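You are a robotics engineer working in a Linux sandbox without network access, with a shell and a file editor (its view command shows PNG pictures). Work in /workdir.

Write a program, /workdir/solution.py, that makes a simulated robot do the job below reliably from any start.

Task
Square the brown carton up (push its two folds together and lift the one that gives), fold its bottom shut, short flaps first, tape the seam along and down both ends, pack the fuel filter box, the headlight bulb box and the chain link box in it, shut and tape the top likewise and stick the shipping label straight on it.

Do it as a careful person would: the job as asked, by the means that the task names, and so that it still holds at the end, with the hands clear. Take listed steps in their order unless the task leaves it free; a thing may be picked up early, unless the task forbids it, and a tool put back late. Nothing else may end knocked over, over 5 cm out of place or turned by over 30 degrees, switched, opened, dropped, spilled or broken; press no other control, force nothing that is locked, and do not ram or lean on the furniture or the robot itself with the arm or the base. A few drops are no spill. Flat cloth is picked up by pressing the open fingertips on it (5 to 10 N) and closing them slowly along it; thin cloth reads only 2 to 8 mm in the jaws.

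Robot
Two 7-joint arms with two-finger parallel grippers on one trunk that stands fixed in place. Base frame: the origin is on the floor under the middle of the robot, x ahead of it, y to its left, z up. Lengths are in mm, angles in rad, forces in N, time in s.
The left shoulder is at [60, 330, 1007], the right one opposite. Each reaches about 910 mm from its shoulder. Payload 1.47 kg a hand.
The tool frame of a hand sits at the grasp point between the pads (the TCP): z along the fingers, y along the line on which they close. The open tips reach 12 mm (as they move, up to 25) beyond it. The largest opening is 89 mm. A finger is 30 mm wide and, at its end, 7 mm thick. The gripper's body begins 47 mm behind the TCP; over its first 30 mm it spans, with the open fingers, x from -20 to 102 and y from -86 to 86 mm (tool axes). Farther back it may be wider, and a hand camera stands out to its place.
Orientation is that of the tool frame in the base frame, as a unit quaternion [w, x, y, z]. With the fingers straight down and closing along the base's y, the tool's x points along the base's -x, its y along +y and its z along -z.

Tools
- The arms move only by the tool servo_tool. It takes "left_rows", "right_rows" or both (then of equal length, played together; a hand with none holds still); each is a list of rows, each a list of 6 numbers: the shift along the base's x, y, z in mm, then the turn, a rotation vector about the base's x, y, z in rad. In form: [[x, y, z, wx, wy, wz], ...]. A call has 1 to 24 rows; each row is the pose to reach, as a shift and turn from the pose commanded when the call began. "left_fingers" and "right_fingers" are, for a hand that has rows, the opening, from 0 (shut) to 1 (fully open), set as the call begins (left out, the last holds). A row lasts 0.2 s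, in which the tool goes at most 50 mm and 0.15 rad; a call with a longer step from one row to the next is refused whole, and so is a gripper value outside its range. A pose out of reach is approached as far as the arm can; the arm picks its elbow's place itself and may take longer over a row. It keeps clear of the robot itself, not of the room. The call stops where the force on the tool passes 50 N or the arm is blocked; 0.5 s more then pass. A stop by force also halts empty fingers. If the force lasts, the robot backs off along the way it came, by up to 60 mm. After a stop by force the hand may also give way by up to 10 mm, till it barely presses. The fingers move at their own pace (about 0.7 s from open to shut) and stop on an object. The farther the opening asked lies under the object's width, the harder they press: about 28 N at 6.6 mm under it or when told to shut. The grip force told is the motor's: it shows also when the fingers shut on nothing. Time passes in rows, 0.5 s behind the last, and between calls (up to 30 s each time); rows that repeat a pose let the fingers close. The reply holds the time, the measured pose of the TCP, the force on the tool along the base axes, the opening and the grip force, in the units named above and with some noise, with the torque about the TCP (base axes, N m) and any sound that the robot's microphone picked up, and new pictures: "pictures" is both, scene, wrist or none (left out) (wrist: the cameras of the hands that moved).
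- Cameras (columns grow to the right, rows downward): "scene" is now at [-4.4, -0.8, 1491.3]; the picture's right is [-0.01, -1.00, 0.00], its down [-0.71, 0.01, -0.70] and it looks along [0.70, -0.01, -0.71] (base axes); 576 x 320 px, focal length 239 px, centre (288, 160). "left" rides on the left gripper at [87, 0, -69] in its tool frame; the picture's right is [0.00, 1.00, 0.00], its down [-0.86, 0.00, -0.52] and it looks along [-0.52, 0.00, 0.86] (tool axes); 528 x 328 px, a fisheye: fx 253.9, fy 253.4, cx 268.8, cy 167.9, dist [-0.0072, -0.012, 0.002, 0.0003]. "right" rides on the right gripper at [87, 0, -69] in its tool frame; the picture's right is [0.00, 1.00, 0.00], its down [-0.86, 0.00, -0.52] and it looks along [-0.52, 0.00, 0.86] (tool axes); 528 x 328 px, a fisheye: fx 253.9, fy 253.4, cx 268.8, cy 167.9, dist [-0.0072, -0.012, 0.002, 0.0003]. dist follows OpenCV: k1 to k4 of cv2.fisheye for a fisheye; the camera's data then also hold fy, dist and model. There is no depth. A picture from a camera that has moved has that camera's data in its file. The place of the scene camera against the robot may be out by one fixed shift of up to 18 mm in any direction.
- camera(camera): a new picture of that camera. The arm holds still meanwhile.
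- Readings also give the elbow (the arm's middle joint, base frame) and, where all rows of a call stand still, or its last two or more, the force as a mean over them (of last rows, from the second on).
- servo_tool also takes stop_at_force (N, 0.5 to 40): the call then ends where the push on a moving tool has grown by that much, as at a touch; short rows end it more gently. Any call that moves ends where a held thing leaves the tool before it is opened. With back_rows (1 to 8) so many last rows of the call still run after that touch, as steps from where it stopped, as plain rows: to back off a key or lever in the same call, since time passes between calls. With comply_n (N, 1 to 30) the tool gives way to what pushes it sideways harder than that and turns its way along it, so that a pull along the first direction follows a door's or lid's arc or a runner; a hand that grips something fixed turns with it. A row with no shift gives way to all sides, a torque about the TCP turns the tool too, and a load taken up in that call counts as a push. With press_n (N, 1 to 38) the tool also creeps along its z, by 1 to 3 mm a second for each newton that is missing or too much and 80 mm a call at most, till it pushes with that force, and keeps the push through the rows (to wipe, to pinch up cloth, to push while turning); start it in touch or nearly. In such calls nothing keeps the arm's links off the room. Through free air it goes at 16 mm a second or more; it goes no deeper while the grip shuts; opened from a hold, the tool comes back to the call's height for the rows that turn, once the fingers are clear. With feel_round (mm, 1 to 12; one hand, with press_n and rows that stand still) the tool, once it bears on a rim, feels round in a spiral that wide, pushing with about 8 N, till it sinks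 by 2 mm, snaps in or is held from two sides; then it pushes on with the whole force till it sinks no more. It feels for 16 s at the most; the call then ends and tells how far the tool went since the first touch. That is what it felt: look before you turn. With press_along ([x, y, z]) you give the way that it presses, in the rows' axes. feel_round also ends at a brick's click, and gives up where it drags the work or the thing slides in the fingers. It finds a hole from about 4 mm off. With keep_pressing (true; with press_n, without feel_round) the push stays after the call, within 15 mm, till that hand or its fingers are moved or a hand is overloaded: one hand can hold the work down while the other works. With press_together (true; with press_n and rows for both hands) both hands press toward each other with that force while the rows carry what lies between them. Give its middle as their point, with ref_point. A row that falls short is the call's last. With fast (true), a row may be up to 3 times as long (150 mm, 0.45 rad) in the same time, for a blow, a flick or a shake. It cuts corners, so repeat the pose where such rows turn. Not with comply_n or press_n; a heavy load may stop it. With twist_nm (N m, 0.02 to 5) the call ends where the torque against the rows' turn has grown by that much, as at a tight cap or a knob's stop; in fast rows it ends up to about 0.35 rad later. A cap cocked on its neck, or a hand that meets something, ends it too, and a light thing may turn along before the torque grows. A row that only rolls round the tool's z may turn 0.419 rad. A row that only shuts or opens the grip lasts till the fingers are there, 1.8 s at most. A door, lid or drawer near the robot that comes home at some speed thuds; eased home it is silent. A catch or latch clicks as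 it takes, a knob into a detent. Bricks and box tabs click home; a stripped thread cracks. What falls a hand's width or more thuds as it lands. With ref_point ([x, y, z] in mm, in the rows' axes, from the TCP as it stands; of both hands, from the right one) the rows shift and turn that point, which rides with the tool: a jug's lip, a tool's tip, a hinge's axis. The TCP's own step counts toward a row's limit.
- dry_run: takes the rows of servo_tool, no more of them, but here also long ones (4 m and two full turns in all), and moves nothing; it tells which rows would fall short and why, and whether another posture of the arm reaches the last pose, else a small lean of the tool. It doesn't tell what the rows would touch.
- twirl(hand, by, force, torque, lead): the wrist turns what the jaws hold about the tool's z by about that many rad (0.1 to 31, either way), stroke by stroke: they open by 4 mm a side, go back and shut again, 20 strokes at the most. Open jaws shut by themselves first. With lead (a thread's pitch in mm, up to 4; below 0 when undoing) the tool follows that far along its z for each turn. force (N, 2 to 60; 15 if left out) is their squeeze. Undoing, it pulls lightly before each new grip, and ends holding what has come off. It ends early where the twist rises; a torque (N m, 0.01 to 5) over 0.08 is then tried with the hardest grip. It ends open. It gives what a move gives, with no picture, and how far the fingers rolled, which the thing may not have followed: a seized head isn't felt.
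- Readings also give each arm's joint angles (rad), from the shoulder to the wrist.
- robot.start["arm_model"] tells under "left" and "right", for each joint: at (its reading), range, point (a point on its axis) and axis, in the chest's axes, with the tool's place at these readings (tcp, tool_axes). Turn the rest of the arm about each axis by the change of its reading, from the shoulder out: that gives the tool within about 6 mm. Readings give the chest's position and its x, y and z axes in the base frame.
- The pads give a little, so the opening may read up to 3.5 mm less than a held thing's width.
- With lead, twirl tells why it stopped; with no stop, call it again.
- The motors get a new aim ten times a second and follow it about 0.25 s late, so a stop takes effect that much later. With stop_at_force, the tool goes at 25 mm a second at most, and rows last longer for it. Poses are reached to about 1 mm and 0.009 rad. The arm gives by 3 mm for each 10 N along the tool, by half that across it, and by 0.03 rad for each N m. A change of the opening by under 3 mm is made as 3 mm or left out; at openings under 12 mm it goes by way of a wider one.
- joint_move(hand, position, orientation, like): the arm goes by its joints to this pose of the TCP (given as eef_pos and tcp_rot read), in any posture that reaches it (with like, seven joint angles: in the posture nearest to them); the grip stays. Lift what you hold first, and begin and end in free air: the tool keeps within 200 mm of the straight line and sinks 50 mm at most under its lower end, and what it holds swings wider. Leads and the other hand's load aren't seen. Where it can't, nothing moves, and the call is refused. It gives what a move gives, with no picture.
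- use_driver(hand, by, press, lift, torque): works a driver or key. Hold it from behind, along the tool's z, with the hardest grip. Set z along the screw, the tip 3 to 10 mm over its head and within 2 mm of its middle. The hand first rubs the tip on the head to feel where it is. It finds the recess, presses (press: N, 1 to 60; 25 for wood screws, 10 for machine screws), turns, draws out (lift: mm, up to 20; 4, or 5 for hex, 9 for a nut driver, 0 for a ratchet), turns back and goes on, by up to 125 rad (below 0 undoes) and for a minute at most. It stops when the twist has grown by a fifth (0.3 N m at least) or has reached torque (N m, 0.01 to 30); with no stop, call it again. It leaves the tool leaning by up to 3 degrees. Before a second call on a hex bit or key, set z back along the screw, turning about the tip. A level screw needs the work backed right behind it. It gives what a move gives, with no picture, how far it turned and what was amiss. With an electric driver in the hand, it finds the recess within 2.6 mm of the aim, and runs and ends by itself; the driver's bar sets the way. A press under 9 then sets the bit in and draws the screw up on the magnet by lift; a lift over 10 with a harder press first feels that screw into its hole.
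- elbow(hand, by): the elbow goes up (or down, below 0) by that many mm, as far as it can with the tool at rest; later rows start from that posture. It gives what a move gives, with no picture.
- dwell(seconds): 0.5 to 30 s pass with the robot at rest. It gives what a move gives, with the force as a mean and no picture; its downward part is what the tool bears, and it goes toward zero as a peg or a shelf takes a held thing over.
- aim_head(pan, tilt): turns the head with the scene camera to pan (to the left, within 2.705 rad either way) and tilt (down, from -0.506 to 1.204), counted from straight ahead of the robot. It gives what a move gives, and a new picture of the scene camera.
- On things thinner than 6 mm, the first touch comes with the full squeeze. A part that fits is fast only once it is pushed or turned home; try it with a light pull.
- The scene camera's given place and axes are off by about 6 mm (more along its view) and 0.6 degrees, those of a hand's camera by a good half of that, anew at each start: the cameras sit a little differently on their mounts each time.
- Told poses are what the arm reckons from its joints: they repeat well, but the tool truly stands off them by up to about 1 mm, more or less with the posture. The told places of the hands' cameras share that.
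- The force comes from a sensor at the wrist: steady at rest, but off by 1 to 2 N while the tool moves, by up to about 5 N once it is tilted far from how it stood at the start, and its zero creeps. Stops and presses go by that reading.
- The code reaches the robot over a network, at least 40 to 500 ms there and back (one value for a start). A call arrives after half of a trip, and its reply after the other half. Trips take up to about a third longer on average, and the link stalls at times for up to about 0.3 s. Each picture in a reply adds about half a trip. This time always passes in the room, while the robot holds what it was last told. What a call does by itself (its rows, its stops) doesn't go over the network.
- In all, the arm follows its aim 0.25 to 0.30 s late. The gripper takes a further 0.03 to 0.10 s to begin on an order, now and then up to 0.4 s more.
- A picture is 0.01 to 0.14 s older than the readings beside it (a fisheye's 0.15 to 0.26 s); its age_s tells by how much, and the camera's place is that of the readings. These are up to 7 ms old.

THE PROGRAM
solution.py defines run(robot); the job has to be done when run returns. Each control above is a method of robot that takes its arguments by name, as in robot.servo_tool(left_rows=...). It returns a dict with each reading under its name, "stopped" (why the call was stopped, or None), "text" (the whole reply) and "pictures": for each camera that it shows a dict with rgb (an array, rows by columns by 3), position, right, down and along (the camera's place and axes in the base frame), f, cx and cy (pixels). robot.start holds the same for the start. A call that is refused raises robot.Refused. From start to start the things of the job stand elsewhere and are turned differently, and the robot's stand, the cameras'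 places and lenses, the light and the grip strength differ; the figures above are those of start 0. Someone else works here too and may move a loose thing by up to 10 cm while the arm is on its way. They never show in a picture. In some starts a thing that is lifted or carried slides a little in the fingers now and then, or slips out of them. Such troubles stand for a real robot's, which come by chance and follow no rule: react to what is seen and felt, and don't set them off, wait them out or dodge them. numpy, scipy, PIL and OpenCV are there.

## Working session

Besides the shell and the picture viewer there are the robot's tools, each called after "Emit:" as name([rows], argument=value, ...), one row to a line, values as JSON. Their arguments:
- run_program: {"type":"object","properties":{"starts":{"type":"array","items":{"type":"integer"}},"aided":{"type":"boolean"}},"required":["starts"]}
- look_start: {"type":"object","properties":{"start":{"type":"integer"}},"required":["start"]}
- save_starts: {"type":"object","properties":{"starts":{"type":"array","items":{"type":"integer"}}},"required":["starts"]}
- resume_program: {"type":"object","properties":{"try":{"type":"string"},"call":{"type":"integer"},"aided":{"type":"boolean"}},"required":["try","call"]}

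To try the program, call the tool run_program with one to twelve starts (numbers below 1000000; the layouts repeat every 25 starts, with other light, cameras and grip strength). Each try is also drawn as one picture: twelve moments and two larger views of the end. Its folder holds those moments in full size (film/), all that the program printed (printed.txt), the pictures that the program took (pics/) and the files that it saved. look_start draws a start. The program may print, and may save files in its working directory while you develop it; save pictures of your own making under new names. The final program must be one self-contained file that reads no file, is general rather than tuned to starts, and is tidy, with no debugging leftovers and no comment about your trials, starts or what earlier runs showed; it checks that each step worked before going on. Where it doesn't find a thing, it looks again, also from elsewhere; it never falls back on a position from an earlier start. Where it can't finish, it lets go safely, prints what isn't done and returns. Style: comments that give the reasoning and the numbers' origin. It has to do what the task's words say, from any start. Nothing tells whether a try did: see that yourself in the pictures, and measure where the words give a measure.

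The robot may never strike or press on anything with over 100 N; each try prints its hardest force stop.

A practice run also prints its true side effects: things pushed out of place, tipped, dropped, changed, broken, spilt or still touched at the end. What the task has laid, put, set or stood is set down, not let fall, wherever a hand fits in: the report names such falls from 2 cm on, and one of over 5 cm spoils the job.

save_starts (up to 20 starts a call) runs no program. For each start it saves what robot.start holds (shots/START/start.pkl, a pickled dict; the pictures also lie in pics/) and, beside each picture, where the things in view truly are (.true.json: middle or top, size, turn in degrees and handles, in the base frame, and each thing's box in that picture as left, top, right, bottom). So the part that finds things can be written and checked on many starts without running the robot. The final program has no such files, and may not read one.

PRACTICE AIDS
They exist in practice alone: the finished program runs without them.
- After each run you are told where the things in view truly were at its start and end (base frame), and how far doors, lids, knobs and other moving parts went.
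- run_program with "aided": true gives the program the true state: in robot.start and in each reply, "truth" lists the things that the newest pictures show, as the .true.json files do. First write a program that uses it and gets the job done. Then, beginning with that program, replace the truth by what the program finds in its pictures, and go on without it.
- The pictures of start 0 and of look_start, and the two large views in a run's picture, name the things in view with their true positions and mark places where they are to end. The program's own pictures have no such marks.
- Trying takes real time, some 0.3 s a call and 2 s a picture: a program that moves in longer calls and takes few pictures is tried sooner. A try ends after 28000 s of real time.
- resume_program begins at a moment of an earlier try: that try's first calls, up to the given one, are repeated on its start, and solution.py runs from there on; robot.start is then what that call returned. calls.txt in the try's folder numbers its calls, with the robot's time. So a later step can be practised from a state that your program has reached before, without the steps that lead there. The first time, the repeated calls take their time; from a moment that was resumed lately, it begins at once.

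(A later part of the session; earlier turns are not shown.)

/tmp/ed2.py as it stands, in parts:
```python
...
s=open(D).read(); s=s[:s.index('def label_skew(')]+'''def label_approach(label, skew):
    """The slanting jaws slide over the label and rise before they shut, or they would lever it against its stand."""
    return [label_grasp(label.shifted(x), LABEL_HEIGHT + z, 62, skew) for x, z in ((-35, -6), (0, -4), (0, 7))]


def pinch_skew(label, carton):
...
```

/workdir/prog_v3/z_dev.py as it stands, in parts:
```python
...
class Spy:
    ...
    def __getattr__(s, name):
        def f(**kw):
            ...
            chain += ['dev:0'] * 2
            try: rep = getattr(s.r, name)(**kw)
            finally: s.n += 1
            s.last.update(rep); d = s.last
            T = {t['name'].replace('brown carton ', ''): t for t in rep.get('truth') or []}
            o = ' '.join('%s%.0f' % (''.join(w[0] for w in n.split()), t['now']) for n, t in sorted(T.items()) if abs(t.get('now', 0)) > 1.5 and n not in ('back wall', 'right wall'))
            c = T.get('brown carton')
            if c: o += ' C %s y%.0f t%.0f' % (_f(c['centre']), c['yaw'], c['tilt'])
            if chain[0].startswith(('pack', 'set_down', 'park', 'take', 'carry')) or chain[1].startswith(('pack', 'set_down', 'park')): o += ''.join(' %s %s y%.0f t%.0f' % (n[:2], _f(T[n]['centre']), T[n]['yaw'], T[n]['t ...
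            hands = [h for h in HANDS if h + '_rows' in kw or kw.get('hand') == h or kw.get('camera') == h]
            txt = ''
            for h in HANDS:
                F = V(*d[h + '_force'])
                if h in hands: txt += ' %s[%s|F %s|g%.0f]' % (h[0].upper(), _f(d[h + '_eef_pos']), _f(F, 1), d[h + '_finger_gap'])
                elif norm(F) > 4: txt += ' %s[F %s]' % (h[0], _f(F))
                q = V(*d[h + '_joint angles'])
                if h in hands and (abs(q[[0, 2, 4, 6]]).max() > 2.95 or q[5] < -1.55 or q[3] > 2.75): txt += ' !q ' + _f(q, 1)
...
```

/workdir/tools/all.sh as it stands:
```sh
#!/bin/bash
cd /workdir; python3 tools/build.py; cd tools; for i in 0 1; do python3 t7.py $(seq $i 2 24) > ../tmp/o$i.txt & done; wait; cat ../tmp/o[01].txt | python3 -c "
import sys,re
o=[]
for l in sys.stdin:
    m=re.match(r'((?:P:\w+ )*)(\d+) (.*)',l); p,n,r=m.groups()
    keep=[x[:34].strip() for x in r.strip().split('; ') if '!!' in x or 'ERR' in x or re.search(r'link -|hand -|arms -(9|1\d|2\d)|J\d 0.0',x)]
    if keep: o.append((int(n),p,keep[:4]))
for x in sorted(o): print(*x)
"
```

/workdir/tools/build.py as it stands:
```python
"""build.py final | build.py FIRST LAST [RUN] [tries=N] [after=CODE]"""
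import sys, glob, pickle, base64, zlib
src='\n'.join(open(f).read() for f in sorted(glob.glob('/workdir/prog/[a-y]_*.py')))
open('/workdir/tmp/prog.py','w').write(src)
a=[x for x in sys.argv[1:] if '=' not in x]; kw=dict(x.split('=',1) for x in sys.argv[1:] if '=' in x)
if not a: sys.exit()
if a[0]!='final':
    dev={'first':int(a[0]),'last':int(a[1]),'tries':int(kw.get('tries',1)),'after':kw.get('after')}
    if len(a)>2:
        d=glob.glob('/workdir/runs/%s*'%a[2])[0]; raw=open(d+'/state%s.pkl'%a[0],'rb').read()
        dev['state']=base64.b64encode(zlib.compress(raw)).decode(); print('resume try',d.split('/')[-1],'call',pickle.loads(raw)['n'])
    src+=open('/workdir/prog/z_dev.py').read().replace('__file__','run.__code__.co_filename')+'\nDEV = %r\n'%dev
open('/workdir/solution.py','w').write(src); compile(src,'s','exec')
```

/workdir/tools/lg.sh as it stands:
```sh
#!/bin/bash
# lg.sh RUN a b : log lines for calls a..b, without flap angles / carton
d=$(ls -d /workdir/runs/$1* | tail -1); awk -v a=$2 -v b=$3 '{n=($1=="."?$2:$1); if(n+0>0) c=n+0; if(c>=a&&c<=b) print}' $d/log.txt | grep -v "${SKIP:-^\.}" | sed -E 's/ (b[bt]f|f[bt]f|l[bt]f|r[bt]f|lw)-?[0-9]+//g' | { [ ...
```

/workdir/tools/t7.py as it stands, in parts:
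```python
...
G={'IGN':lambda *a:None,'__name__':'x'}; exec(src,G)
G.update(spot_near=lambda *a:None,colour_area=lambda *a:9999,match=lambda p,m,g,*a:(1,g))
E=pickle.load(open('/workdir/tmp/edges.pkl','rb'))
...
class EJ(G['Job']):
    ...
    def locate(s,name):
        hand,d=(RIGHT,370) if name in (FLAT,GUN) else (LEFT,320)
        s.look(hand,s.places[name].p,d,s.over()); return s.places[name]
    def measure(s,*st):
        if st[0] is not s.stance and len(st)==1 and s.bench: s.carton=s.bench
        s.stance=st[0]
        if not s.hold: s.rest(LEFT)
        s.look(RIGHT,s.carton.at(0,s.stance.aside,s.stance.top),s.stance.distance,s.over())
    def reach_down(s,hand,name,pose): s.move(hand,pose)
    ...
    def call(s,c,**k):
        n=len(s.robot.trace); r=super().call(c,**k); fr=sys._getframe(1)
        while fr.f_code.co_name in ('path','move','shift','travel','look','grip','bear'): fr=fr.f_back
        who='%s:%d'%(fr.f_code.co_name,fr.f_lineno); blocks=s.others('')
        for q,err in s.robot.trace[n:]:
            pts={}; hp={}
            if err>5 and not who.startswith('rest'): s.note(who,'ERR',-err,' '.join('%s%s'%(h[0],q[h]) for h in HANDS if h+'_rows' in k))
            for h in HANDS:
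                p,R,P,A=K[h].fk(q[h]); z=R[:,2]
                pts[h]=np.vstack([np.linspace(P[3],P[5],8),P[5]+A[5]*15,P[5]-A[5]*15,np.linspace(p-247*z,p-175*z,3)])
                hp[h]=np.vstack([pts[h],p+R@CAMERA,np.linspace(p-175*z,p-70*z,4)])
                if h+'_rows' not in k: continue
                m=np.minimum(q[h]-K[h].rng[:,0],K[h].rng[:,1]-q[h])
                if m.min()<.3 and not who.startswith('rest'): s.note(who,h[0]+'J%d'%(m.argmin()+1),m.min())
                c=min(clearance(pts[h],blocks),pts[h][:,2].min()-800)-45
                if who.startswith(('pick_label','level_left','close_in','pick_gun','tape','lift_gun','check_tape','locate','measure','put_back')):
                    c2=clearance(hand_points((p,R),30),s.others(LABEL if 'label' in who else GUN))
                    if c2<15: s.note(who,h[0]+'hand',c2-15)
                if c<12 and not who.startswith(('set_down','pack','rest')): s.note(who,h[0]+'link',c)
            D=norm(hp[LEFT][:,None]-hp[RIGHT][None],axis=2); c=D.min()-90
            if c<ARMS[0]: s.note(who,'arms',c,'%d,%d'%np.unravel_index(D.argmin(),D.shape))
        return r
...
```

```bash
        self.travel({LEFT: moved(pose, 30 * UP)}, self.over(), step=30)
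        self.set_down(LEFT, pose, self.gap(LEFT) + 20)
        self.places[name] = target
        self.shift(LEFT, 60 * UP)

    def clear_away(self, points):
        """Parks the boxes that stand among the points, the leftmost first; tells whether there were any."""
        names = [name for name in BOXES if clearance(points, self.blocks([name])) < 10]
        for name in sorted(names, key=lambda name: -self.places[name].p[1]):
            self.park(name, points)
        return bool(names)

    def let_go(self):
        """Frees the hands without dropping or dragging anything; only a hand that holds the flaps down stays."""
        for hand in (RIGHT,) if self.hold else (RIGHT, LEFT):
            for action in (self.put_back, self.rest):
                with contextlib.suppress(Setback, self.robot.Refused):
                    action(hand)

EOF
rm prog/e_job.py
cat > prog/f_job.py <<'EOF'
# ================================================================ the job

TRIES = 6       # for each step
HOLD_DOWN = 15  # N on the shut flaps: twice what the roller presses with, so the carton neither slides nor tips


class Job(Handling):
    def __init__(self, robot):
        super().__init__(robot)
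        self.bench = None           # where the carton is worked on
        self.gun_home = None        # where the tape gun belongs, until it is seen there again
        self.label_skew = None      # how the label lies in the left jaws, while it does

    def steps(self):
        return [('find the things', self.survey),
                ('square the carton up', self.square),
                ('stand it bottom up', self.stand_up),
                ('fold the bottom shut', self.shut, BOTTOM_OPEN, BOTTOM_SHUT),
                ('tape the bottom', self.tape, BOTTOM_TAPED),
                ('lay the tape gun aside', self.tidy_gun),
                ('lay the carton on its side', self.quarter_turn, BOTTOM_TAPED, ON_SIDE),
                ('stand it on its bottom', self.quarter_turn, ON_SIDE, TOP_OPEN),
                *((f'pack the {name}', self.pack, name) for name in BOXES),
                ('fold the top shut', self.shut, TOP_OPEN, TOP_SHUT),
                ('tape the top', self.tape, TOP_TAPED),
                ('stick the label on', self.stick_label),
                ('press the label down', self.press_label),
                ('leave the tape gun in its place', self.tidy_gun)]

    # ------------------------------------------------------------ squaring up

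    def room_to_square(self, flat):
        stages = [squaring_poses(flat, 0, -22), *(squaring_poses(flat, angle, 0) for angle in (25, 45, 65, 85)),
                  clamp_poses(squared_place(flat).at(z=LYING), flat.yaw, 0, WIDE)]
        feet = [flat.at(-30, y) for y in (-FOLD - 25, FOLD + 25)]       # both hands have to feel the table
        return self.find_room(flat, footprint(flat, RIM, FOLD + 5), stages, feet)

    def room_to_swing(self, flat, end, angle):
        places = [swung(flat, end, angle * part) for part in (0, .5, 1)]
        swept = np.vstack([footprint(place, RIM + 5, FOLD + 5) for place in places])
        stages = [{RIGHT: swing_pose(place, end, np.sign(angle), 15)} for place in places]
        return self.find_room(flat, swept, stages, [place.p - 90 * X for place in places])

    def plan_flat(self, flat):
        """Room to square the flat carton as it is turned, or else to turn it further: (room, end to push, angle)."""
        room = abs(flat.yaw) < 33 and self.room_to_square(flat)     # turned more, it is out of the wrists' ranges
        if room:
            return room, 0, 0
        angle = np.clip(-flat.yaw, -30, 30)
        for end in (-1, 1):
            room = self.room_to_swing(flat, end, angle)
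            if room and abs(angle) > 5:
                return room, end, angle
        raise Setback('there is no room to open the carton')

    def drag_flat(self, flat, target):
        """Fingers grip card better than the table does, but it lags by about a seventh of the way."""
        pose = pressing(flat.at(z=3 * BOARD), 0, 10, OPEN)
        self.travel({RIGHT: moved(pose, 12 * UP)}, self.over())
        self.bear(RIGHT, pose, 7)
        self.shift(RIGHT, 1.15 * (target.p - flat.p), step=8)

    def swing_flat(self, flat, end, angle):
        sense = np.sign(angle)
        start = swing_pose(flat, end, sense, 15)
        self.travel({RIGHT: moved(start, 20 * UP)}, self.over(), {RIGHT: 0})
        arc = [swing_pose(swung(flat, end, part), end, sense) for part in np.linspace(0, angle, 5)]
        self.move(RIGHT, start, *arc, step=8)

    def lay_out(self):
        """Slides and turns the flat carton till its bottom faces the robot and both hands get at its folds."""
        for _ in range(20):
            self.rest(LEFT)
            flat = self.locate(FLAT)
            (target, needed), end, angle = self.plan_flat(flat)
            half_way = Place((flat.p + target.p) / 2, flat.yaw)
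            if self.clear_away(np.vstack([needed, footprint(half_way, RIM, FOLD)])):
                continue
            if norm(target.p - flat.p) > 5:
                self.drag_flat(flat, target)
            elif angle:
                self.swing_flat(flat, end, angle)
            else:
                return flat
            self.shift(RIGHT, 40 * UP, step=15)
        raise Setback('the flat carton does not follow the fingers')

    def feel_table(self, flat):
        """Sets both hands down beside the folds; tells by how much each finds the table above its reckoned height."""
        above = {hand: moved(pose, 20 * UP) for hand, pose in squaring_poses(flat, 0, -36).items()}
        self.travel(above, self.over(), {LEFT: 0, RIGHT: 0})
        level = {}
        for hand in HANDS:
            self.shift(hand, -36 * UP, step=2, touch=2)
            level[hand] = hand_points(self.pose(hand), 0)[:, 2].min() - TABLE
            if abs(level[hand]) > 3:
                raise Setback('a finger did not come down beside the carton')
        self.confirm(LEFT, FLAT, flat, 15)
        return level

    def square(self):
        """Pushes the two folds together and lifts the one that gives, the right one, till the carton is a tube."""
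        self.stance = None
        flat = self.lay_out()
        level = self.feel_table(flat)       # the creases have to be met to a millimetre

        def poses(angle, squeeze):
            return {hand: moved(pose, level[hand] * UP) for hand, pose in squaring_poses(flat, angle, squeeze).items()}
        self.path([poses(0, -36), poses(0, -18)], step=6)
        self.grip(RIGHT, 25)
        idle = self.force(RIGHT)
        # The arms give way: 22 mm of squeeze make the 15 to 20 N under which the fold starts to rise.
        self.path([poses(0, 22)], step=4)
        self.path([poses(angle, 22) for angle in (5, 8, 12, 18, 25)], step=3)
        if norm(self.force(RIGHT) - idle) < 4:
            raise Setback('the fold did not rise with the fingers')
        self.path([poses(angle, np.interp(angle, [25, 60], [22, 5])) for angle in range(30, 86, 5)], step=8)
        # The left hand has to leave now, so the right one presses down till friction alone holds the carton.
        self.path([poses(88, 10)], step=4)
        self.move(LEFT, *(moved(self.aim[LEFT], flat.vector(0, y, z)) for y, z in ((12, 0), (110, 170))))
        # Creases spring back by some 48 degrees, so the walls are bent to 135, which is as far as they go.
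        self.move(RIGHT, *(poses(a, np.interp(a, [95, 120], [10, 4]))[RIGHT] for a in range(95, 136, 10)), step=8)
        self.wait(2)
        self.move(RIGHT, *(poses(angle, 4)[RIGHT] for angle in (125, 115, 105, 95, 90)), step=8)
        self.shift(RIGHT, flat.vector(0, -10, 40), step=8)
        self.carton, self.stance = squared_place(flat), TUBE
        self.measure(TUBE)
        del self.places[FLAT]

    # ------------------------------------------------------------ turning the carton

    def find_bench(self):
        """Where the carton can be turned, folded, packed and taped: at best midway in both arms' ranges.

        The farthest reaches are those of turning, of packing the right slot and of folding the far flap.
        """
        wish = Place(V(500, -180, TABLE), 0)
        stages = [clamp_poses(wish.at(z=LID + HIGH_GRIP), 0, LEAST_LEAN, WIDE),
                  {LEFT: slot_pose(wish, BOXES['headlight bulb box'], SLOTS[1], FLOOR + 100)},
                  {LEFT: far_flap_pose(wish.raised(RIM), 0, 15)}]
        swept = np.vstack([footprint(wish.shifted(-20), 110, HALF_L + 10), footprint(wish, 35, 165)])  # carton, gun
        room = self.find_room(wish, swept, stages, [wish.at(-LYING - 5.5)],
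                              toll=lambda place: 6 * abs(pinch_skew(self.places[LABEL], place)))
        if not room:
            raise Setback('there is no room to stand the carton')
        return room

    def stand_up(self):
        self.bench, needed = self.find_bench()
        self.clear_away(needed)
        self.quarter_turn(TUBE, BOTTOM_OPEN)

    def descend(self, poses):
        """Lowers both hands beside the carton, gently, in case it has been moved."""
        if self.path([poses], touch=6):
            raise Setback('a hand met something on its way down beside the carton')

    def quarter_turn(self, before, after):
        """Lifts the carton between both hands, tips its near side up and sets it on the bench."""
        self.measure(before, after)
        if self.stance is after:
            return
        grip = HIGH_GRIP if after is TOP_OPEN else 0
        high = 200                      # the corners swing 147 mm wide, and have to pass over the boxes

        def poses(place, height, lean, half):
            return clamp_poses(place.at(*height * UP + Ry(lean - last) @ UP * grip), place.yaw, lean, half)
        # The right hand leans back at first and forward at last, as evenly as the things under its camera allow.
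        for last in range(40, LEAST_LEAN - 1, -5):
            lowest = poses(self.bench, after.middle, last, WIDE)[RIGHT]
            if clearance(hand_points(lowest, 0), self.blocks(self.places)) > 12:
                break
        first = last - 96               # the carton lags by 6 degrees
        over = TABLE + before.top + 50
        self.travel(poses(self.carton, before.top + 15, -20, WIDE + 10), over, {LEFT: 0, RIGHT: 0})
        self.descend(poses(self.carton, before.middle, -20, WIDE))
        self.path([poses(self.carton, before.middle, first, WIDE)], step=25)
        idle = self.force(LEFT)
        self.path([poses(self.carton, before.middle, first, TIGHT)], step=5)
        self.path([poses(self.carton, high, first, TIGHT),
                   *(poses(self.bench, high, lean, TIGHT) for lean in range(first, last + 1, 16)),
                   poses(self.bench, after.middle + 12, last, TIGHT)], step=18, turn=.1)
        if norm(self.force(LEFT) - idle) > 4:       # it has come along
            self.carton, self.stance = self.bench, after
        self.path([poses(self.bench, after.middle, last, TIGHT)], step=3)
        self.path([poses(self.bench, after.middle, last, WIDE)], step=6)
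        for hand in HANDS:
            self.rest(hand)
        self.measure(after)

    # ------------------------------------------------------------ folding

    def shut(self, before, after):
        """Folds the carton's upper four flaps; the left hand then holds them.

        A flap takes 4 N and the carton weighs 1 N, so every push is balanced by the other hand or comes from above.
        Flaps spring half way back, so each is held until the next one covers it.
        """
        if not self.hold:
            self.measure(before)
            for fold in (self.fold_short_flaps, self.fold_far_flap, self.fold_near_flap):
                fold(self.carton.raised(before.middle))
            self.stance, self.hold = after, 'seam'
        self.measure(after)

    def fold_short_flaps(self, middle):
        """Both go half way together; then the left one leads, so that the right hand ends up on both."""
        def poses(left, right):
            return {LEFT: left_flap_pose(middle, left), RIGHT: right_flap_pose(middle, right)}
        above = {hand: moved(pose, 45 * UP) for hand, pose in poses(-12, -12).items()}
        self.travel(above, self.over(), {LEFT: 0, RIGHT: OPEN})
        self.descend(poses(-12, -12))
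        idle = self.force(RIGHT)[2]
        self.path([poses(*angles) for angles in zip((0, 15, 30, 45, 60, 75, 90, 90, 90, 90),
                                                    (0, 15, 30, 42, 48, 52, 56, 70, 82, 95))], step=6)
        if self.force(RIGHT)[2] - idle < 1.5:
            raise Setback('the short flaps are not under the fingers')

    def fold_far_flap(self, middle):
        """The left hand presses on its edge and draws it in by friction; then the right one takes it over."""
        depths = {0: 12, 10: 12, 22: 10, 30: 8, 38: 6, 45: 5, 60: 4, 75: 4, 90: 8}      # by angle; 12 mm make 10 N
        self.shift(LEFT, middle.vector(0, 40, 110))
        self.move(LEFT, far_flap_pose(middle, 0, 30), far_flap_pose(middle, 0, 8))
        self.move(LEFT, *(far_flap_pose(middle, a, -depth) for a, depth in depths.items() if a <= 45), step=4)
        self.shift(RIGHT, 110 * UP, step=15)        # from 45 degrees on, this flap keeps the short ones down
        self.move(LEFT, *(far_flap_pose(middle, a, -depth) for a, depth in depths.items() if a > 45), step=6)
        hold = pressing(middle.at(42, -5, LID), middle.yaw + 95, 50)    # with the knuckles out of the near flap's arc
        self.travel({RIGHT: moved(hold, 15 * UP)}, self.over() - 30, {RIGHT: 0})
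        if abs(self.bear(RIGHT, hold, HOLD_DOWN)) > 2 * BOARD:
            raise Setback('the far flap is not down')

    def fold_near_flap(self, middle):
        self.travel({LEFT: near_flap_pose(middle, -12)}, self.over() - 20, {LEFT: 48})
        idle = self.force(LEFT)[2]
        self.move(LEFT, *(near_flap_pose(middle, angle) for angle in range(0, 91, 15)), step=6)
        if not -3 < self.bear(LEFT, near_flap_pose(middle, 90), HOLD_DOWN, idle) < 8:
            raise Setback('the flaps are not shut')
        self.shift(RIGHT, middle.vector(0, -60, 60))

    # ------------------------------------------------------------ taping

    def pick_gun(self, tilt):
        self.rest(RIGHT)
        self.close_in(RIGHT, GUN, lambda: gun_grasp(self.places[GUN], tilt), 130)
        pose = gun_grasp(self.places[GUN], tilt)
        self.move(RIGHT, moved(pose, 60 * UP), gap=60)
        self.reach_down(RIGHT, GUN, pose)
        self.confirm(RIGHT, GUN, self.places[GUN], 7)
        self.gun_home = self.gun_home or self.places[GUN]
        self.take(RIGHT, GUN, [GUN_HANDLE])

    def tidy_gun(self):
        """Sees that the gun is back in its place. If it has slipped out it is fetched, from straight above."""
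        for _ in range(3):
            if not self.gun_home:
                return
            gun, home = self.locate(GUN), self.gun_home
            if norm(gun.p - home.p) < 20 and abs(wrap(gun.yaw - home.yaw)) < 8:
                self.gun_home = None
            else:
                self.pick_gun(0)
                self.holding[RIGHT] = gun_grasp(home, 0)
                self.put_back(RIGHT)
        raise Setback('the tape gun is not in its place')

    def hold_aside(self, middle):
        """Puts the left hand beside the seam, where it keeps the carton from tipping under the roller."""
        *way, hold = way_aside(middle)
        if self.hold:
            self.shift(LEFT, middle.vector(0, 10, 35), step=15)
            self.shift(LEFT, -60 * X)
        self.hold = None
        self.move(LEFT, *way, gap=0)
        self.unwind(LEFT, way[-1], ELBOW_BACK)
        self.move(LEFT, moved(hold, 12 * UP))
        self.bear(LEFT, hold, HOLD_DOWN)
        self.hold = 'aside'

    def release_lid(self):
        hold, self.hold = self.hold, None
        if hold == 'aside':
            self.move(LEFT, *way_aside(self.carton.raised(self.stance.middle))[::-1])

    def tape(self, after):
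        """Fetches the gun, tapes the seam that is uppermost, and returns the gun."""
        self.tidy_gun()
        if not self.hold:       # a second strip, over one that fell short
            self.measure(after)
            self.hold_aside(self.carton.raised(after.middle))
        middle = self.carton.raised(after.middle)
        self.pick_gun(GUN_TILT)
        self.keep_bearing(LEFT)         # a touch of either hand makes both give way
        # Half a turn of the wrist points the gun down. Midway the elbow is set so that the wrist has the range for it.
        lifted, midway = self.aim[RIGHT], (self.carton.at(0, -310, 265), ori(0, GUN_TILT, -90))
        self.move(RIGHT, midway, **LADEN)
        self.unwind(RIGHT, midway, ELBOW_OUT)
        try:
            self.roll_tape(middle)
        finally:
            with contextlib.suppress(Setback):      # a gun lost on the way back is fetched later
                if self.holding[RIGHT]:
                    self.lift_gun_off(middle)
                    self.move(RIGHT, (middle.at(0, -280, 290), midway[1]), **LADEN)
                    self.unwind(RIGHT, self.aim[RIGHT])
                    self.move(RIGHT, midway, lifted, **LADEN)
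        self.let_go()
        self.release_lid()
        self.stance = after
        self.check_tape()

    def weigh_gun(self, middle):
        """What the gun's weight does to the force and to the arm at both ends of its range of pitch: (idle, sag).

        It ends with the roller 30 mm off the start of its stroke.
        """
        poses = {LOW_PITCH: (self.aim[RIGHT][0], gun_pose(middle.p, middle.yaw, LOW_PITCH)[1]),
                 STEEP_PITCH: gun_pose(middle.at(0, -150, -10), middle.yaw, STEEP_PITCH)}
        idle, sag = {}, {}
        for pitch, pose in poses.items():
            self.move(RIGHT, pose, **LADEN)
            self.wait()
            idle[pitch], sag[pitch] = self.force(RIGHT), self.pose(RIGHT)[0] - pose[0]
        return idle, sag

    def roll_tape(self, middle):
        """Rolls the tape on by feel, and cuts it."""
        idle, sag = self.weigh_gun(middle)
        error = -8 * Y      # of the carton's and the roller's places, as felt so far; at first on the safe side

        def roll_to(point, normal, pitch):
            """Tape takes hold from 4 N on. On the walls the lever is long, and much more would pry the jaws open."""
            newtons, give = np.interp(normal[2], [0, 1], [5.3, 7.5]), at_pitch(ROLLER_GIVE, pitch)
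            for _ in range(10):
                roller = middle.at(*point + error - newtons * give @ normal) - at_pitch(sag, pitch)
                self.move(RIGHT, gun_pose(roller, middle.yaw, pitch), step=4, turn=.06)
                force = (self.force(RIGHT) - at_pitch(idle, pitch)) @ Rz(middle.yaw) * (Y + UP)
                felt = unit(force + normal)     # the surface's true normal in touch, the planned one in free air
                excess = force @ felt - newtons
                error[:] += np.clip(.7 * excess * (felt @ give @ felt), -3, 3) * felt
                if force @ felt > 4.4 and excess < 4:
                    return
            raise Setback('the roller lost the carton')

        self.heard = ''
        for point, normal, pitch in tape_stroke():
            roll_to(point, normal, pitch)
            if point[1] == TAPE_HOLDS and self.hold == 'seam':
                if 'rip' not in self.heard:
                    raise Setback('no tape is heard coming off the roll')
                self.hold_aside(middle)
                roll_to(point, normal, pitch)
        end = middle.at(*point + error - 5 * normal) - sag[LOW_PITCH]
        for pitch in (46, 52, 56):      # raising the handle brings the blade to the tape
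            self.move(RIGHT, gun_pose(end, middle.yaw, pitch), turn=.05)
            if 'snap' in self.heard:
                return

    def lift_gun_off(self, middle):
        """Takes the roller from anywhere on its stroke outward, up, and to above the carton's right end."""
        y, z, pitch = roller_place(middle, self.aim[RIGHT])
        y, pitch = np.clip(1.17 * y, -150, 140), max(pitch, 55)
        self.move(RIGHT, *(gun_pose(middle.at(0, y, height), middle.yaw, pitch) for height in (z + 30, 100)), step=12)
        self.move(RIGHT, gun_pose(middle.at(0, -100, 110), middle.yaw, 60), **LADEN)

    def check_tape(self):
        """Looks at the seam from above and from both ends, as glare can hide the tape in any one view."""
        pics = [self.measure(self.stance)]
        middle, tails = self.carton.raised(self.stance.middle), []
        for hand in (RIGHT, LEFT):
            pics.append(self.look(hand, middle.at(0, SIDE[hand] * 290), 250))
            tails += [taped(pics[-1], middle, SIDE[hand] * (HALF_L + BOARD), z) for z in (36, 18)]
        seam = [any(taped(pic, middle, y, LID) for pic in pics) for y in range(-90, 91, 30)]
        if not all(seam + tails):
            raise Setback('the tape does not run along the seam and down both ends')

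    # ------------------------------------------------------------ packing

    def contents(self):
        """For each slot, the boxes that are seen in it; 250 square mm are a tenth of the smallest one's top."""
        pic = self.measure(TOP_OPEN)

        def seen(box, slot):
            return colour_area(pic, box.colour, self.carton.shifted(y=slot.y).raised(50), (HALF_W - 5, 45)) > 250
        return {slot: [name for name, box in BOXES.items() if seen(box, slot)] for slot in SLOTS}

    def pack(self, name):
        contents = self.contents()
        if name not in itertools.chain(*contents.values()):     # it may be in already, after slipping from the fingers
            self.put_in(name, contents)
            if name not in itertools.chain(*self.contents().values()):
                raise Setback(f'the {name} is not seen in the carton')
        del self.places[name]

    def put_in(self, name, contents):
        """Sets a box on the floor of the carton if a slot is free, or else on a box that leaves it the height."""
        box = BOXES[name]
        floors = {slot: FLOOR + sum(BOXES[other].height for other in contents[slot]) for slot in SLOTS}
        slot = min(SLOTS, key=lambda slot: (floors[slot] > FLOOR, floors[slot] + box.height > CEILING))
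        ways = [(turn, slot.tilt, slot.grip, 0) for turn in (0, 180)]
        if not self.box_grip(name, ways, 7):        # as it lies, it can't be held the way that the slot needs
            self.park(name, footprint(self.carton, HALF_W, HALF_L))
        self.pick_box(name, ways)
        *way_in, seat = (slot_pose(self.carton, box, slot, floor) for floor in (205, 190, 145, 100, floors[slot]))
        self.travel({LEFT: way_in[0]}, self.over(), step=30)
        if self.move(LEFT, *way_in[1:], touch=6):
            raise Setback(f'the {name} met the carton')
        self.set_down(LEFT, seat, min(self.gap(LEFT) + 6, WIDEST_GAP), deeper=floors[slot] + 1)
        self.shift(LEFT, 30 * UP, step=8)
        self.move(LEFT, *way_in[::-1], gap=30, step=20)

    # ------------------------------------------------------------ labelling

    def pick_label(self):
        """Pinches the label's free end with the left hand, and peels it up from its stand."""
        self.rest(RIGHT)
        skew = pinch_skew(self.locate(LABEL), self.carton)
        self.travel({LEFT: (LEVEL[0], REST[LEFT][1])}, self.over())
        self.unwind(LEFT, self.aim[LEFT])
        self.move(LEFT, (LEVEL[0], LEVEL[1] @ Rz(90)), LEVEL)
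        self.close_in(LEFT, LABEL, lambda: label_approach(self.places[LABEL], skew)[0], 96)
        label = self.places[LABEL]
        before, *over_end = label_approach(label, skew)
        self.move(LEFT, moved(before, 80 * UP), gap=30)
        self.reach_down(LEFT, LABEL, before)
        self.move(LEFT, *over_end, step=8)
        self.grip(LEFT, 0)
        self.move(LEFT, label_grasp(label, LABEL_HEIGHT + 40, 75, skew), step=4)
        self.shift(LEFT, 100 * UP, step=20)
        if spot_near(self.picture(LEFT), LABEL, label, allowance=.1):
            raise Setback('the label is still on its stand')
        self.label_skew = skew
        self.move(LEFT, LEVEL, STEEP, step=25, turn=.1)

    def stick_label(self):
        """Lays the label on the carton, square to its edges.

        Its free end droops and lands first. The held end sticks to the lower finger, so the right hand pins the label
        to the carton while the left one slides off.
        """
        self.measure(TOP_TAPED)
        if self.label_skew is None:
            self.pick_label()
        target, skew = label_target(self.carton), self.label_skew

        def held(above, back=0):
            return label_grasp(target.shifted(-back), TOP_TAPED.top + above, 70, skew)
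        self.move(LEFT, STEEP, held(110), held(70), step=20, turn=.1)
        self.travel({RIGHT: label_pat(target, 110, 40)}, self.over(), {RIGHT: 30})
        free_end = target.shifted(25).raised(TOP_TAPED.top + 45)
        if colour_area(self.picture(RIGHT), 'white', free_end, (15, 30)) < 700:     # of 1800 square mm
            self.label_skew = None
            raise Setback('the label is not in the fingers')
        self.move(LEFT, held(14), step=6)
        self.move(RIGHT, label_pat(target, 30, 25))
        self.move(RIGHT, label_pat(target, 30, -7), step=8)
        self.move(LEFT, held(18), gap=13)
        self.label_skew = None
        self.move(LEFT, held(18, 36), step=6)
        self.move(LEFT, held(80, 70), STEEP)

    def press_label(self):
        """The fingers grip too well to rub it down, so they pat it, each time long enough for the lagging arm."""
        target = label_target(self.carton)
        pats = [label_pat(target, along, above) for along in range(48, -50, -19) for above in (8, -6, -6, -6, 8, 8)]
        self.move(RIGHT, label_pat(target, 30, 8), *pats, step=20)
        self.move(RIGHT, label_pat(target, 0, 60), label_pat(target, 80, 100))
        score, place = match(self.picture(RIGHT), label_model(TOP_TAPED.top), target, 35, 15)
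        if score < MODELS[LABEL][1] or abs(wrap(place.yaw - target.yaw)) > 5:
            raise Setback('the label is not seen lying straight on the carton')


def run(robot):
    job = Job(robot)
    steps = job.steps()
    for number, (name, step, *arguments) in enumerate(steps):
        for _ in range(TRIES):
            try:
                step(*arguments)
                break
            except (Setback, robot.Refused) as why:
                print(f'Could not {name}: {why}')
                job.let_go()
        else:
            with contextlib.suppress(Setback, robot.Refused):
                job.release_lid()
            job.let_go()
            print('Not done: ' + '; '.join(step[0] for step in steps[number:]))
            return
    print('The carton is packed, taped and labelled.')
EOF
cd tools; cat sub.py; python3 - <<'EOF'
import re
p='/workdir/prog/c_poses.py'; s=open(p).read()
s=s.replace("GUN_GRIP = V(35, 0, 33)     # the TCP on the 23 mm handle, close to the gun's weight\n","GUN_HANDLE = 23             # its width\nGUN_GRIP = V(35, 0, 33)     # the TCP on the handle, close to the gun's weight\n")
s=s.replace('''

# ---------------------------------------------------------------- turning and folding''','''

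def squared_place(flat):
    return flat.shifted(y=STOP - SLIDE - HALF_L)


# ---------------------------------------------------------------- turning and folding''')
open(p,'w').write(s)
EOF
python3 build.py; awk 'length>120{print FILENAME": "FNR": "length}' ../tmp/prog.py; wc ../tmp/prog.py; python3 -m pyflakes ../tmp/prog.py; ls ../runs | grep 057; head -c 600 ../runs/057_start75/calls.txt
```

```text
P='/workdir/prog/'
A,B,C,D,J,Z=[P+n for n in ('a_base.py','b_vision.py','d_arms.py','c_poses.py','e_job.py','z_dev.py')]
def sub(f,a,b,n=1):
    s=open(f).read(); assert s.count(a)==n,(f,a,s.count(a)); open(f,'w').write(s.replace(a,b))
def between(f,a,b,new):
    """replace from the start of a up to (not including) b"""
    s=open(f).read(); assert s.count(a)==1,(a,s.count(a)); i=s.index(a); j=s.index(b,i); open(f,'w').write(s[:i]+new+s[j:])
 1594 10926 80804 ../tmp/prog.py
057_start58
057_start59
057_start61
057_start65
057_start66
057_start73
057_start75
057_start76
057_start78
057_start82
057_start85
057_start87
1 3.5 s joint_move
2 4.5 s dwell
3 7.9 s joint_move
4 9.0 s dwell
5 11.2 s servo_tool
6 12.6 s joint_move
7 13.6 s dwell
8 15.4 s servo_tool
9 16.5 s dwell
10 16.5 s camera
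11 17.8 s servo_tool
12 18.8 s dwell
13 18.9 s camera
14 19.9 s servo_tool
15 21.0 s dwell
16 21.1 s camera
17 23.4 s servo_tool
18 24.4 s dwell
19 24.5 s camera
20 26.9 s servo_tool
21 28.0 s dwell
22 28.1 s camera
23 30.2 s servo_tool
24 31.3 s dwell
25 31.3 s camera
26 33.8 s servo_tool
27 34.9 s dwell
28 35.0 s camera
29 36.9 s servo_tool
30 38.0 s dwell
31 38.1 s camera
32 40.9 s servo_tool
33 42.0 s joint_move
34 43.0
python3.13: No module named pyflakes
```

```bash
cd /workdir/tools; sed -i "s/A,B,C,D,J,Z=.*/A,B,C,D,W,J,Z=[P+n for n in ('a_base.py','b_vision.py','d_arms.py','c_poses.py','e_work.py','f_job.py','z_dev.py')]/" sub.py
sed -i 's/s.look(hand,s.places\[name\].p,d,s.over())/s.look(hand,s.places[name].p,d)/; s/s.stance.distance,s.over())/s.stance.distance)/' t7.py
cat > replay.py <<'EOF'
"""replay.py RUN : feed the recorded replies to two builds and compare their calls"""
import sys,glob,pickle,numpy as np,types,os
def load(d):
    src='\n'.join(open(f).read() for f in sorted(glob.glob(d+'/[a-y]_*.py'))); G={'__name__':'x'}; exec(compile(src,d,'exec'),G); return G
class End(BaseException): pass
class Rep:
    class Refused(Exception): pass
    def __init__(s,d):
        s.d=d; s.recs={n:r for n,c,r,T in pickle.load(open(d+'/recs.pkl','rb'))}; s.kinds={int(l.split()[0]):l.split()[3] for l in open(d+'/calls.txt')}
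        s.n=0; s.start=s.recs[1]; s.calls=[]
    def __getattr__(s,name):
        def f(**kw):
            s.n+=1
            if s.kinds.get(s.n)=='camera' and 'dist' not in pickle.load(open(s.d+'/p%03d.pkl'%s.n,'rb'))[0]: s.n+=1
            s.calls.append((s.n,name,kw))
            if s.kinds.get(s.n)!=name: raise End
            if s.n not in s.recs: raise s.Refused('x')
            r=dict(s.recs[s.n])
            if 'heard' not in r['text']: r.pop('heard',None)
            if name=='camera': r['pictures']={kw['camera']:pickle.load(open(s.d+'/p%03d.pkl'%s.n,'rb'))[0]}
            return r
        return f
def go(prog,d):
    G=load(prog); r=Rep(d); G['print']=lambda *a:None
    try: G['run'](r)
    except End: pass
    return r
for run in sys.argv[1:]:
    d=glob.glob('/workdir/runs/%s*'%run)[0]; a,b=go(os.environ.get('OLD','/workdir/prog_v3'),d),go('/workdir/prog',d); bad=[]
    for (n,na,ka),(m,nb,kb) in zip(a.calls,b.calls):
        same=na==nb and ka.keys()==kb.keys() and all(ka[k]==kb[k] if isinstance(ka[k],str) else np.shape(ka[k])==np.shape(kb[k]) and np.allclose(ka[k],kb[k],atol=.01) for k in ka)
        if not same: bad.append(n)
    print(run,'calls',a.n,b.n,'of',len(a.kinds),'differ',bad[:12],flush=True)
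EOF
nproc; time (python3 replay.py 057_start75 057_start78 057_start87 057_start76 057_start58 057_start82 & python3 replay.py 057_start59 057_start61 057_start65 057_start66 057_start85 057_start73; wait)
```

```text
2
057_start75 calls 579 579 of 594 differ [276, 279]
057_start59 calls 687 687 of 702 differ []
057_start78 calls 576 576 of 591 differ []
057_start61 calls 559 559 of 574 differ []
057_start87 calls 571 571 of 586 differ []
057_start65 calls 592 592 of 607 differ [109, 112]
057_start76 calls 102 102 of 617 differ []
057_start66 calls 555 555 of 570 differ []
057_start58 calls 560 560 of 575 differ []
057_start85 calls 559 559 of 574 differ []
057_start82 calls 92 92 of 129 differ []
057_start73 calls 636 636 of 651 differ []
real	2m23.109s
user	4m17.382s
sys	0m8.995s
```

```bash
cd /workdir/tools; cat > lint.py <<'EOF'
import ast,sys,collections,builtins
src=open('/workdir/tmp/prog.py').read(); t=ast.parse(src)
defs=collections.Counter(); uses=collections.Counter()
for n in ast.walk(t):
    if isinstance(n,(ast.FunctionDef,ast.ClassDef)): defs[n.name]+=1
    elif isinstance(n,ast.Name): (uses if isinstance(n.ctx,ast.Load) else defs)[n.id]+=1
    elif isinstance(n,ast.Attribute): (uses if isinstance(n.ctx,ast.Load) else defs)[n.attr]+=1
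    elif isinstance(n,ast.alias): defs[n.asname or n.name]+=1
    elif isinstance(n,ast.arg): defs[n.arg]+=1
print('unused',[d for d in defs if not uses[d]])
print('undefined',sorted({n.id for n in ast.walk(t) if isinstance(n,ast.Name) and not defs[n.id] and not hasattr(builtins,n.id)}),
      sorted({n.attr for n in ast.walk(t) if isinstance(n,ast.Attribute) and isinstance(n.value,ast.Name) and n.value.id=='self' and not defs[n.attr]}))
for f in ast.walk(t):
    if isinstance(f,ast.FunctionDef):
        st={n.id for n in ast.walk(f) if isinstance(n,ast.Name) and not isinstance(n.ctx,ast.Load)}|{a.arg for a in f.args.args}; ld={n.id for n in ast.walk(f) if isinstance(n,ast.Name) and isinstance(n.ctx,ast.Load)}
        if st-ld-{'_'}: print('unused local',f.name,st-ld-{'_'})
print('long',[i+1 for i,l in enumerate(src.split('\n')) if len(l)>120], len(src.split('\n')),'lines')
EOF
python3 lint.py; time ./all.sh
```

```text
unused ['run', '_']
undefined ['why'] []
long [] 1595 linesTraceback (most recent call last):
  File "/workdir/tools/t7.py", line 80, in <module>
    for n in map(int,sys.argv[1:]) if sys.argv[1:] else range(25): print(n,'; '.join(sim(n)[0]))
                                                                                     ~~~^^^
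  File "/workdir/tools/t7.py", line 73, in sim
    try: step(*args)
         ~~~~^^^^^^^
  File "<string>", line 1547, in stick_label
  File "<string>", line 1534, in pick_label
TypeError: <lambda>() got an unexpected keyword argument 'allowance'
Traceback (most recent call last):
  File "/workdir/tools/t7.py", line 80, in <module>
    for n in map(int,sys.argv[1:]) if sys.argv[1:] else range(25): print(n,'; '.join(sim(n)[0]))
                                                                                     ~~~^^^
  File "/workdir/tools/t7.py", line 73, in sim
    try: step(*args)
         ~~~~^^^^^^^
  File "<string>", line 1547, in stick_label
  File "<string>", line 1534, in pick_label
TypeError: <lambda>() got an unexpected keyword argument 'allowance'
Traceback (most recent call last):
  File "<string>", line 5, in <module>
    m=re.match(r'((?:P:\w+ )*)(\d+) (.*)',l); p,n,r=m.groups()
                                                    ^^^^^^^^
AttributeError: 'NoneType' object has no attribute 'groups'

real	0m4.424s
user	0m8.284s
sys	0m0.096s
```

```bash
cd /workdir/tools; sed -i 's/spot_near=lambda \*a:None/spot_near=lambda *a,**k:None/' t7.py; sed -i "s/if not same: bad.append(n)/if not same: bad.append((n,[(k,np.shape(ka[k]),np.shape(kb.get(k))) for k in ka]))/" replay.py; python3 replay.py 057_start65; ./lg.sh 057_start65 107 113; time ./all.sh
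```

```text
057_start65 calls 592 592 of 607 differ [(109, [('right_rows', (4, 6), (4, 6)), ('right_fingers', (), ())]), (112, [('left_rows', (12, 6), (12, 6)), ('left_fingers', (), ()), ('right_rows', (12, 6), (12, 6)), ('right_fingers', (), ())])]
 # match squared up z157 0.77 556.2,-247.6 27.2 moved 7.0,-14.1
== STEP 2 stand it bottom up call 108 183s
 # match squared up z157 0.78 556.8,-247.3 27.2 moved 0.7,0.3
 # match standing open z248 0.47 533.4,-222.6 24.7 moved -22.8,25.1
 113 descend:1116   L[476,-115,889|F 0.3,0.4,0.0|g0] R[622,-386,889|F 0.0,-0.4,-0.1|g0]   
0 P:head P:chai  ['9:put_in:1513 llink -12', '10:put_in:1513 llink -4.6']
1  ['9:put_in:1513 llink -12', '10:put_in:1513 llink -4.6']
2  ['9:put_in:1513 llink -12', '10:put_in:1513 llink -4.6']
3 P:fuel P:chai  ['9:put_in:1513 llink -12', '10:put_in:1513 llink -4.6']
4 P:chai  ['9:put_in:1513 llink -12', '10:put_in:1513 llink -4.6']
5 P:fuel  ['9:put_in:1513 llink -12', '10:put_in:1513 llink -4.6']
6  ['9:put_in:1513 llink -12', '10:put_in:1513 llink -4.6']
7 P:head P:chai  ['9:put_in:1513 llink -12', '10:put_in:1513 llink -4.6']
8 P:fuel  ['9:put_in:1513 llink -12', '10:close_in:29 lhand -0.28', '10:put_in:1513 llink -4.6']
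9 P:fuel  ['9:put_in:1513 llink -12', '10:put_in:1513 llink -4.6']
10 P:head P:chai  ['9:put_in:1513 llink -12', '10:put_in:1513 llink -4.6']
11  ['9:put_in:1513 llink -12', '10:put_in:1513 llink -4.6']
12 P:fuel P:head  ['9:put_in:1513 llink -12', '10:put_in:1513 llink -4.6']
13  ['9:put_in:1513 llink -12', '10:put_in:1513 llink -4.6']
14 P:fuel  ['9:put_in:1513 llink -12', '10:put_in:1513 llink -4.6']
15 P:fuel  ['9:put_in:1513 llink -12', '10:put_in:1513 llink -4.6']
16 P:fuel  ['9:put_in:1513 llink -12', '10:put_in:1513 llink -4.6']
17  ['9:put_in:1513 llink -12', '10:put_in:1513 llink -4.6']
18  ['9:put_in:1513 llink -12', '10:put_in:1513 llink -4.6']
19  ['9:put_in:1513 llink -12', '10:put_in:1513 llink -4.6']
20  ['9:put_in:1513 llink -12', '10:put_in:1513 llink -4.6']
21 P:fuel  ['9:put_in:1513 llink -12', '10:put_in:1513 llink -4.6']
22  ['9:put_in:1513 llink -12', '10:put_in:1513 llink -4.6']
23 P:fuel  ['9:put_in:1513 llink -12', '10:put_in:1513 llink -4.6']
24 P:fuel  ['9:put_in:1513 llink -12', '10:put_in:1513 llink -4.6']
real	0m49.569s
user	1m33.673s
sys	0m0.090s
```

```bash
cd /workdir/tools; sed -i "s/'set_down','pack','rest'/'set_down','put_in','rest'/" t7.py; sed -i "s/startswith(('pack', 'set_down', 'park', 'take', 'carry'))/startswith(('put_in', 'set_down', 'park', 'take', 'carry'))/; s/startswith(('pack', 'set_down', 'park'))/startswith(('put_in', 'set_down', 'park'))/" ../prog/z_dev.py
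python3 build.py 0 15 tries=6
```

```text
(no output)
```

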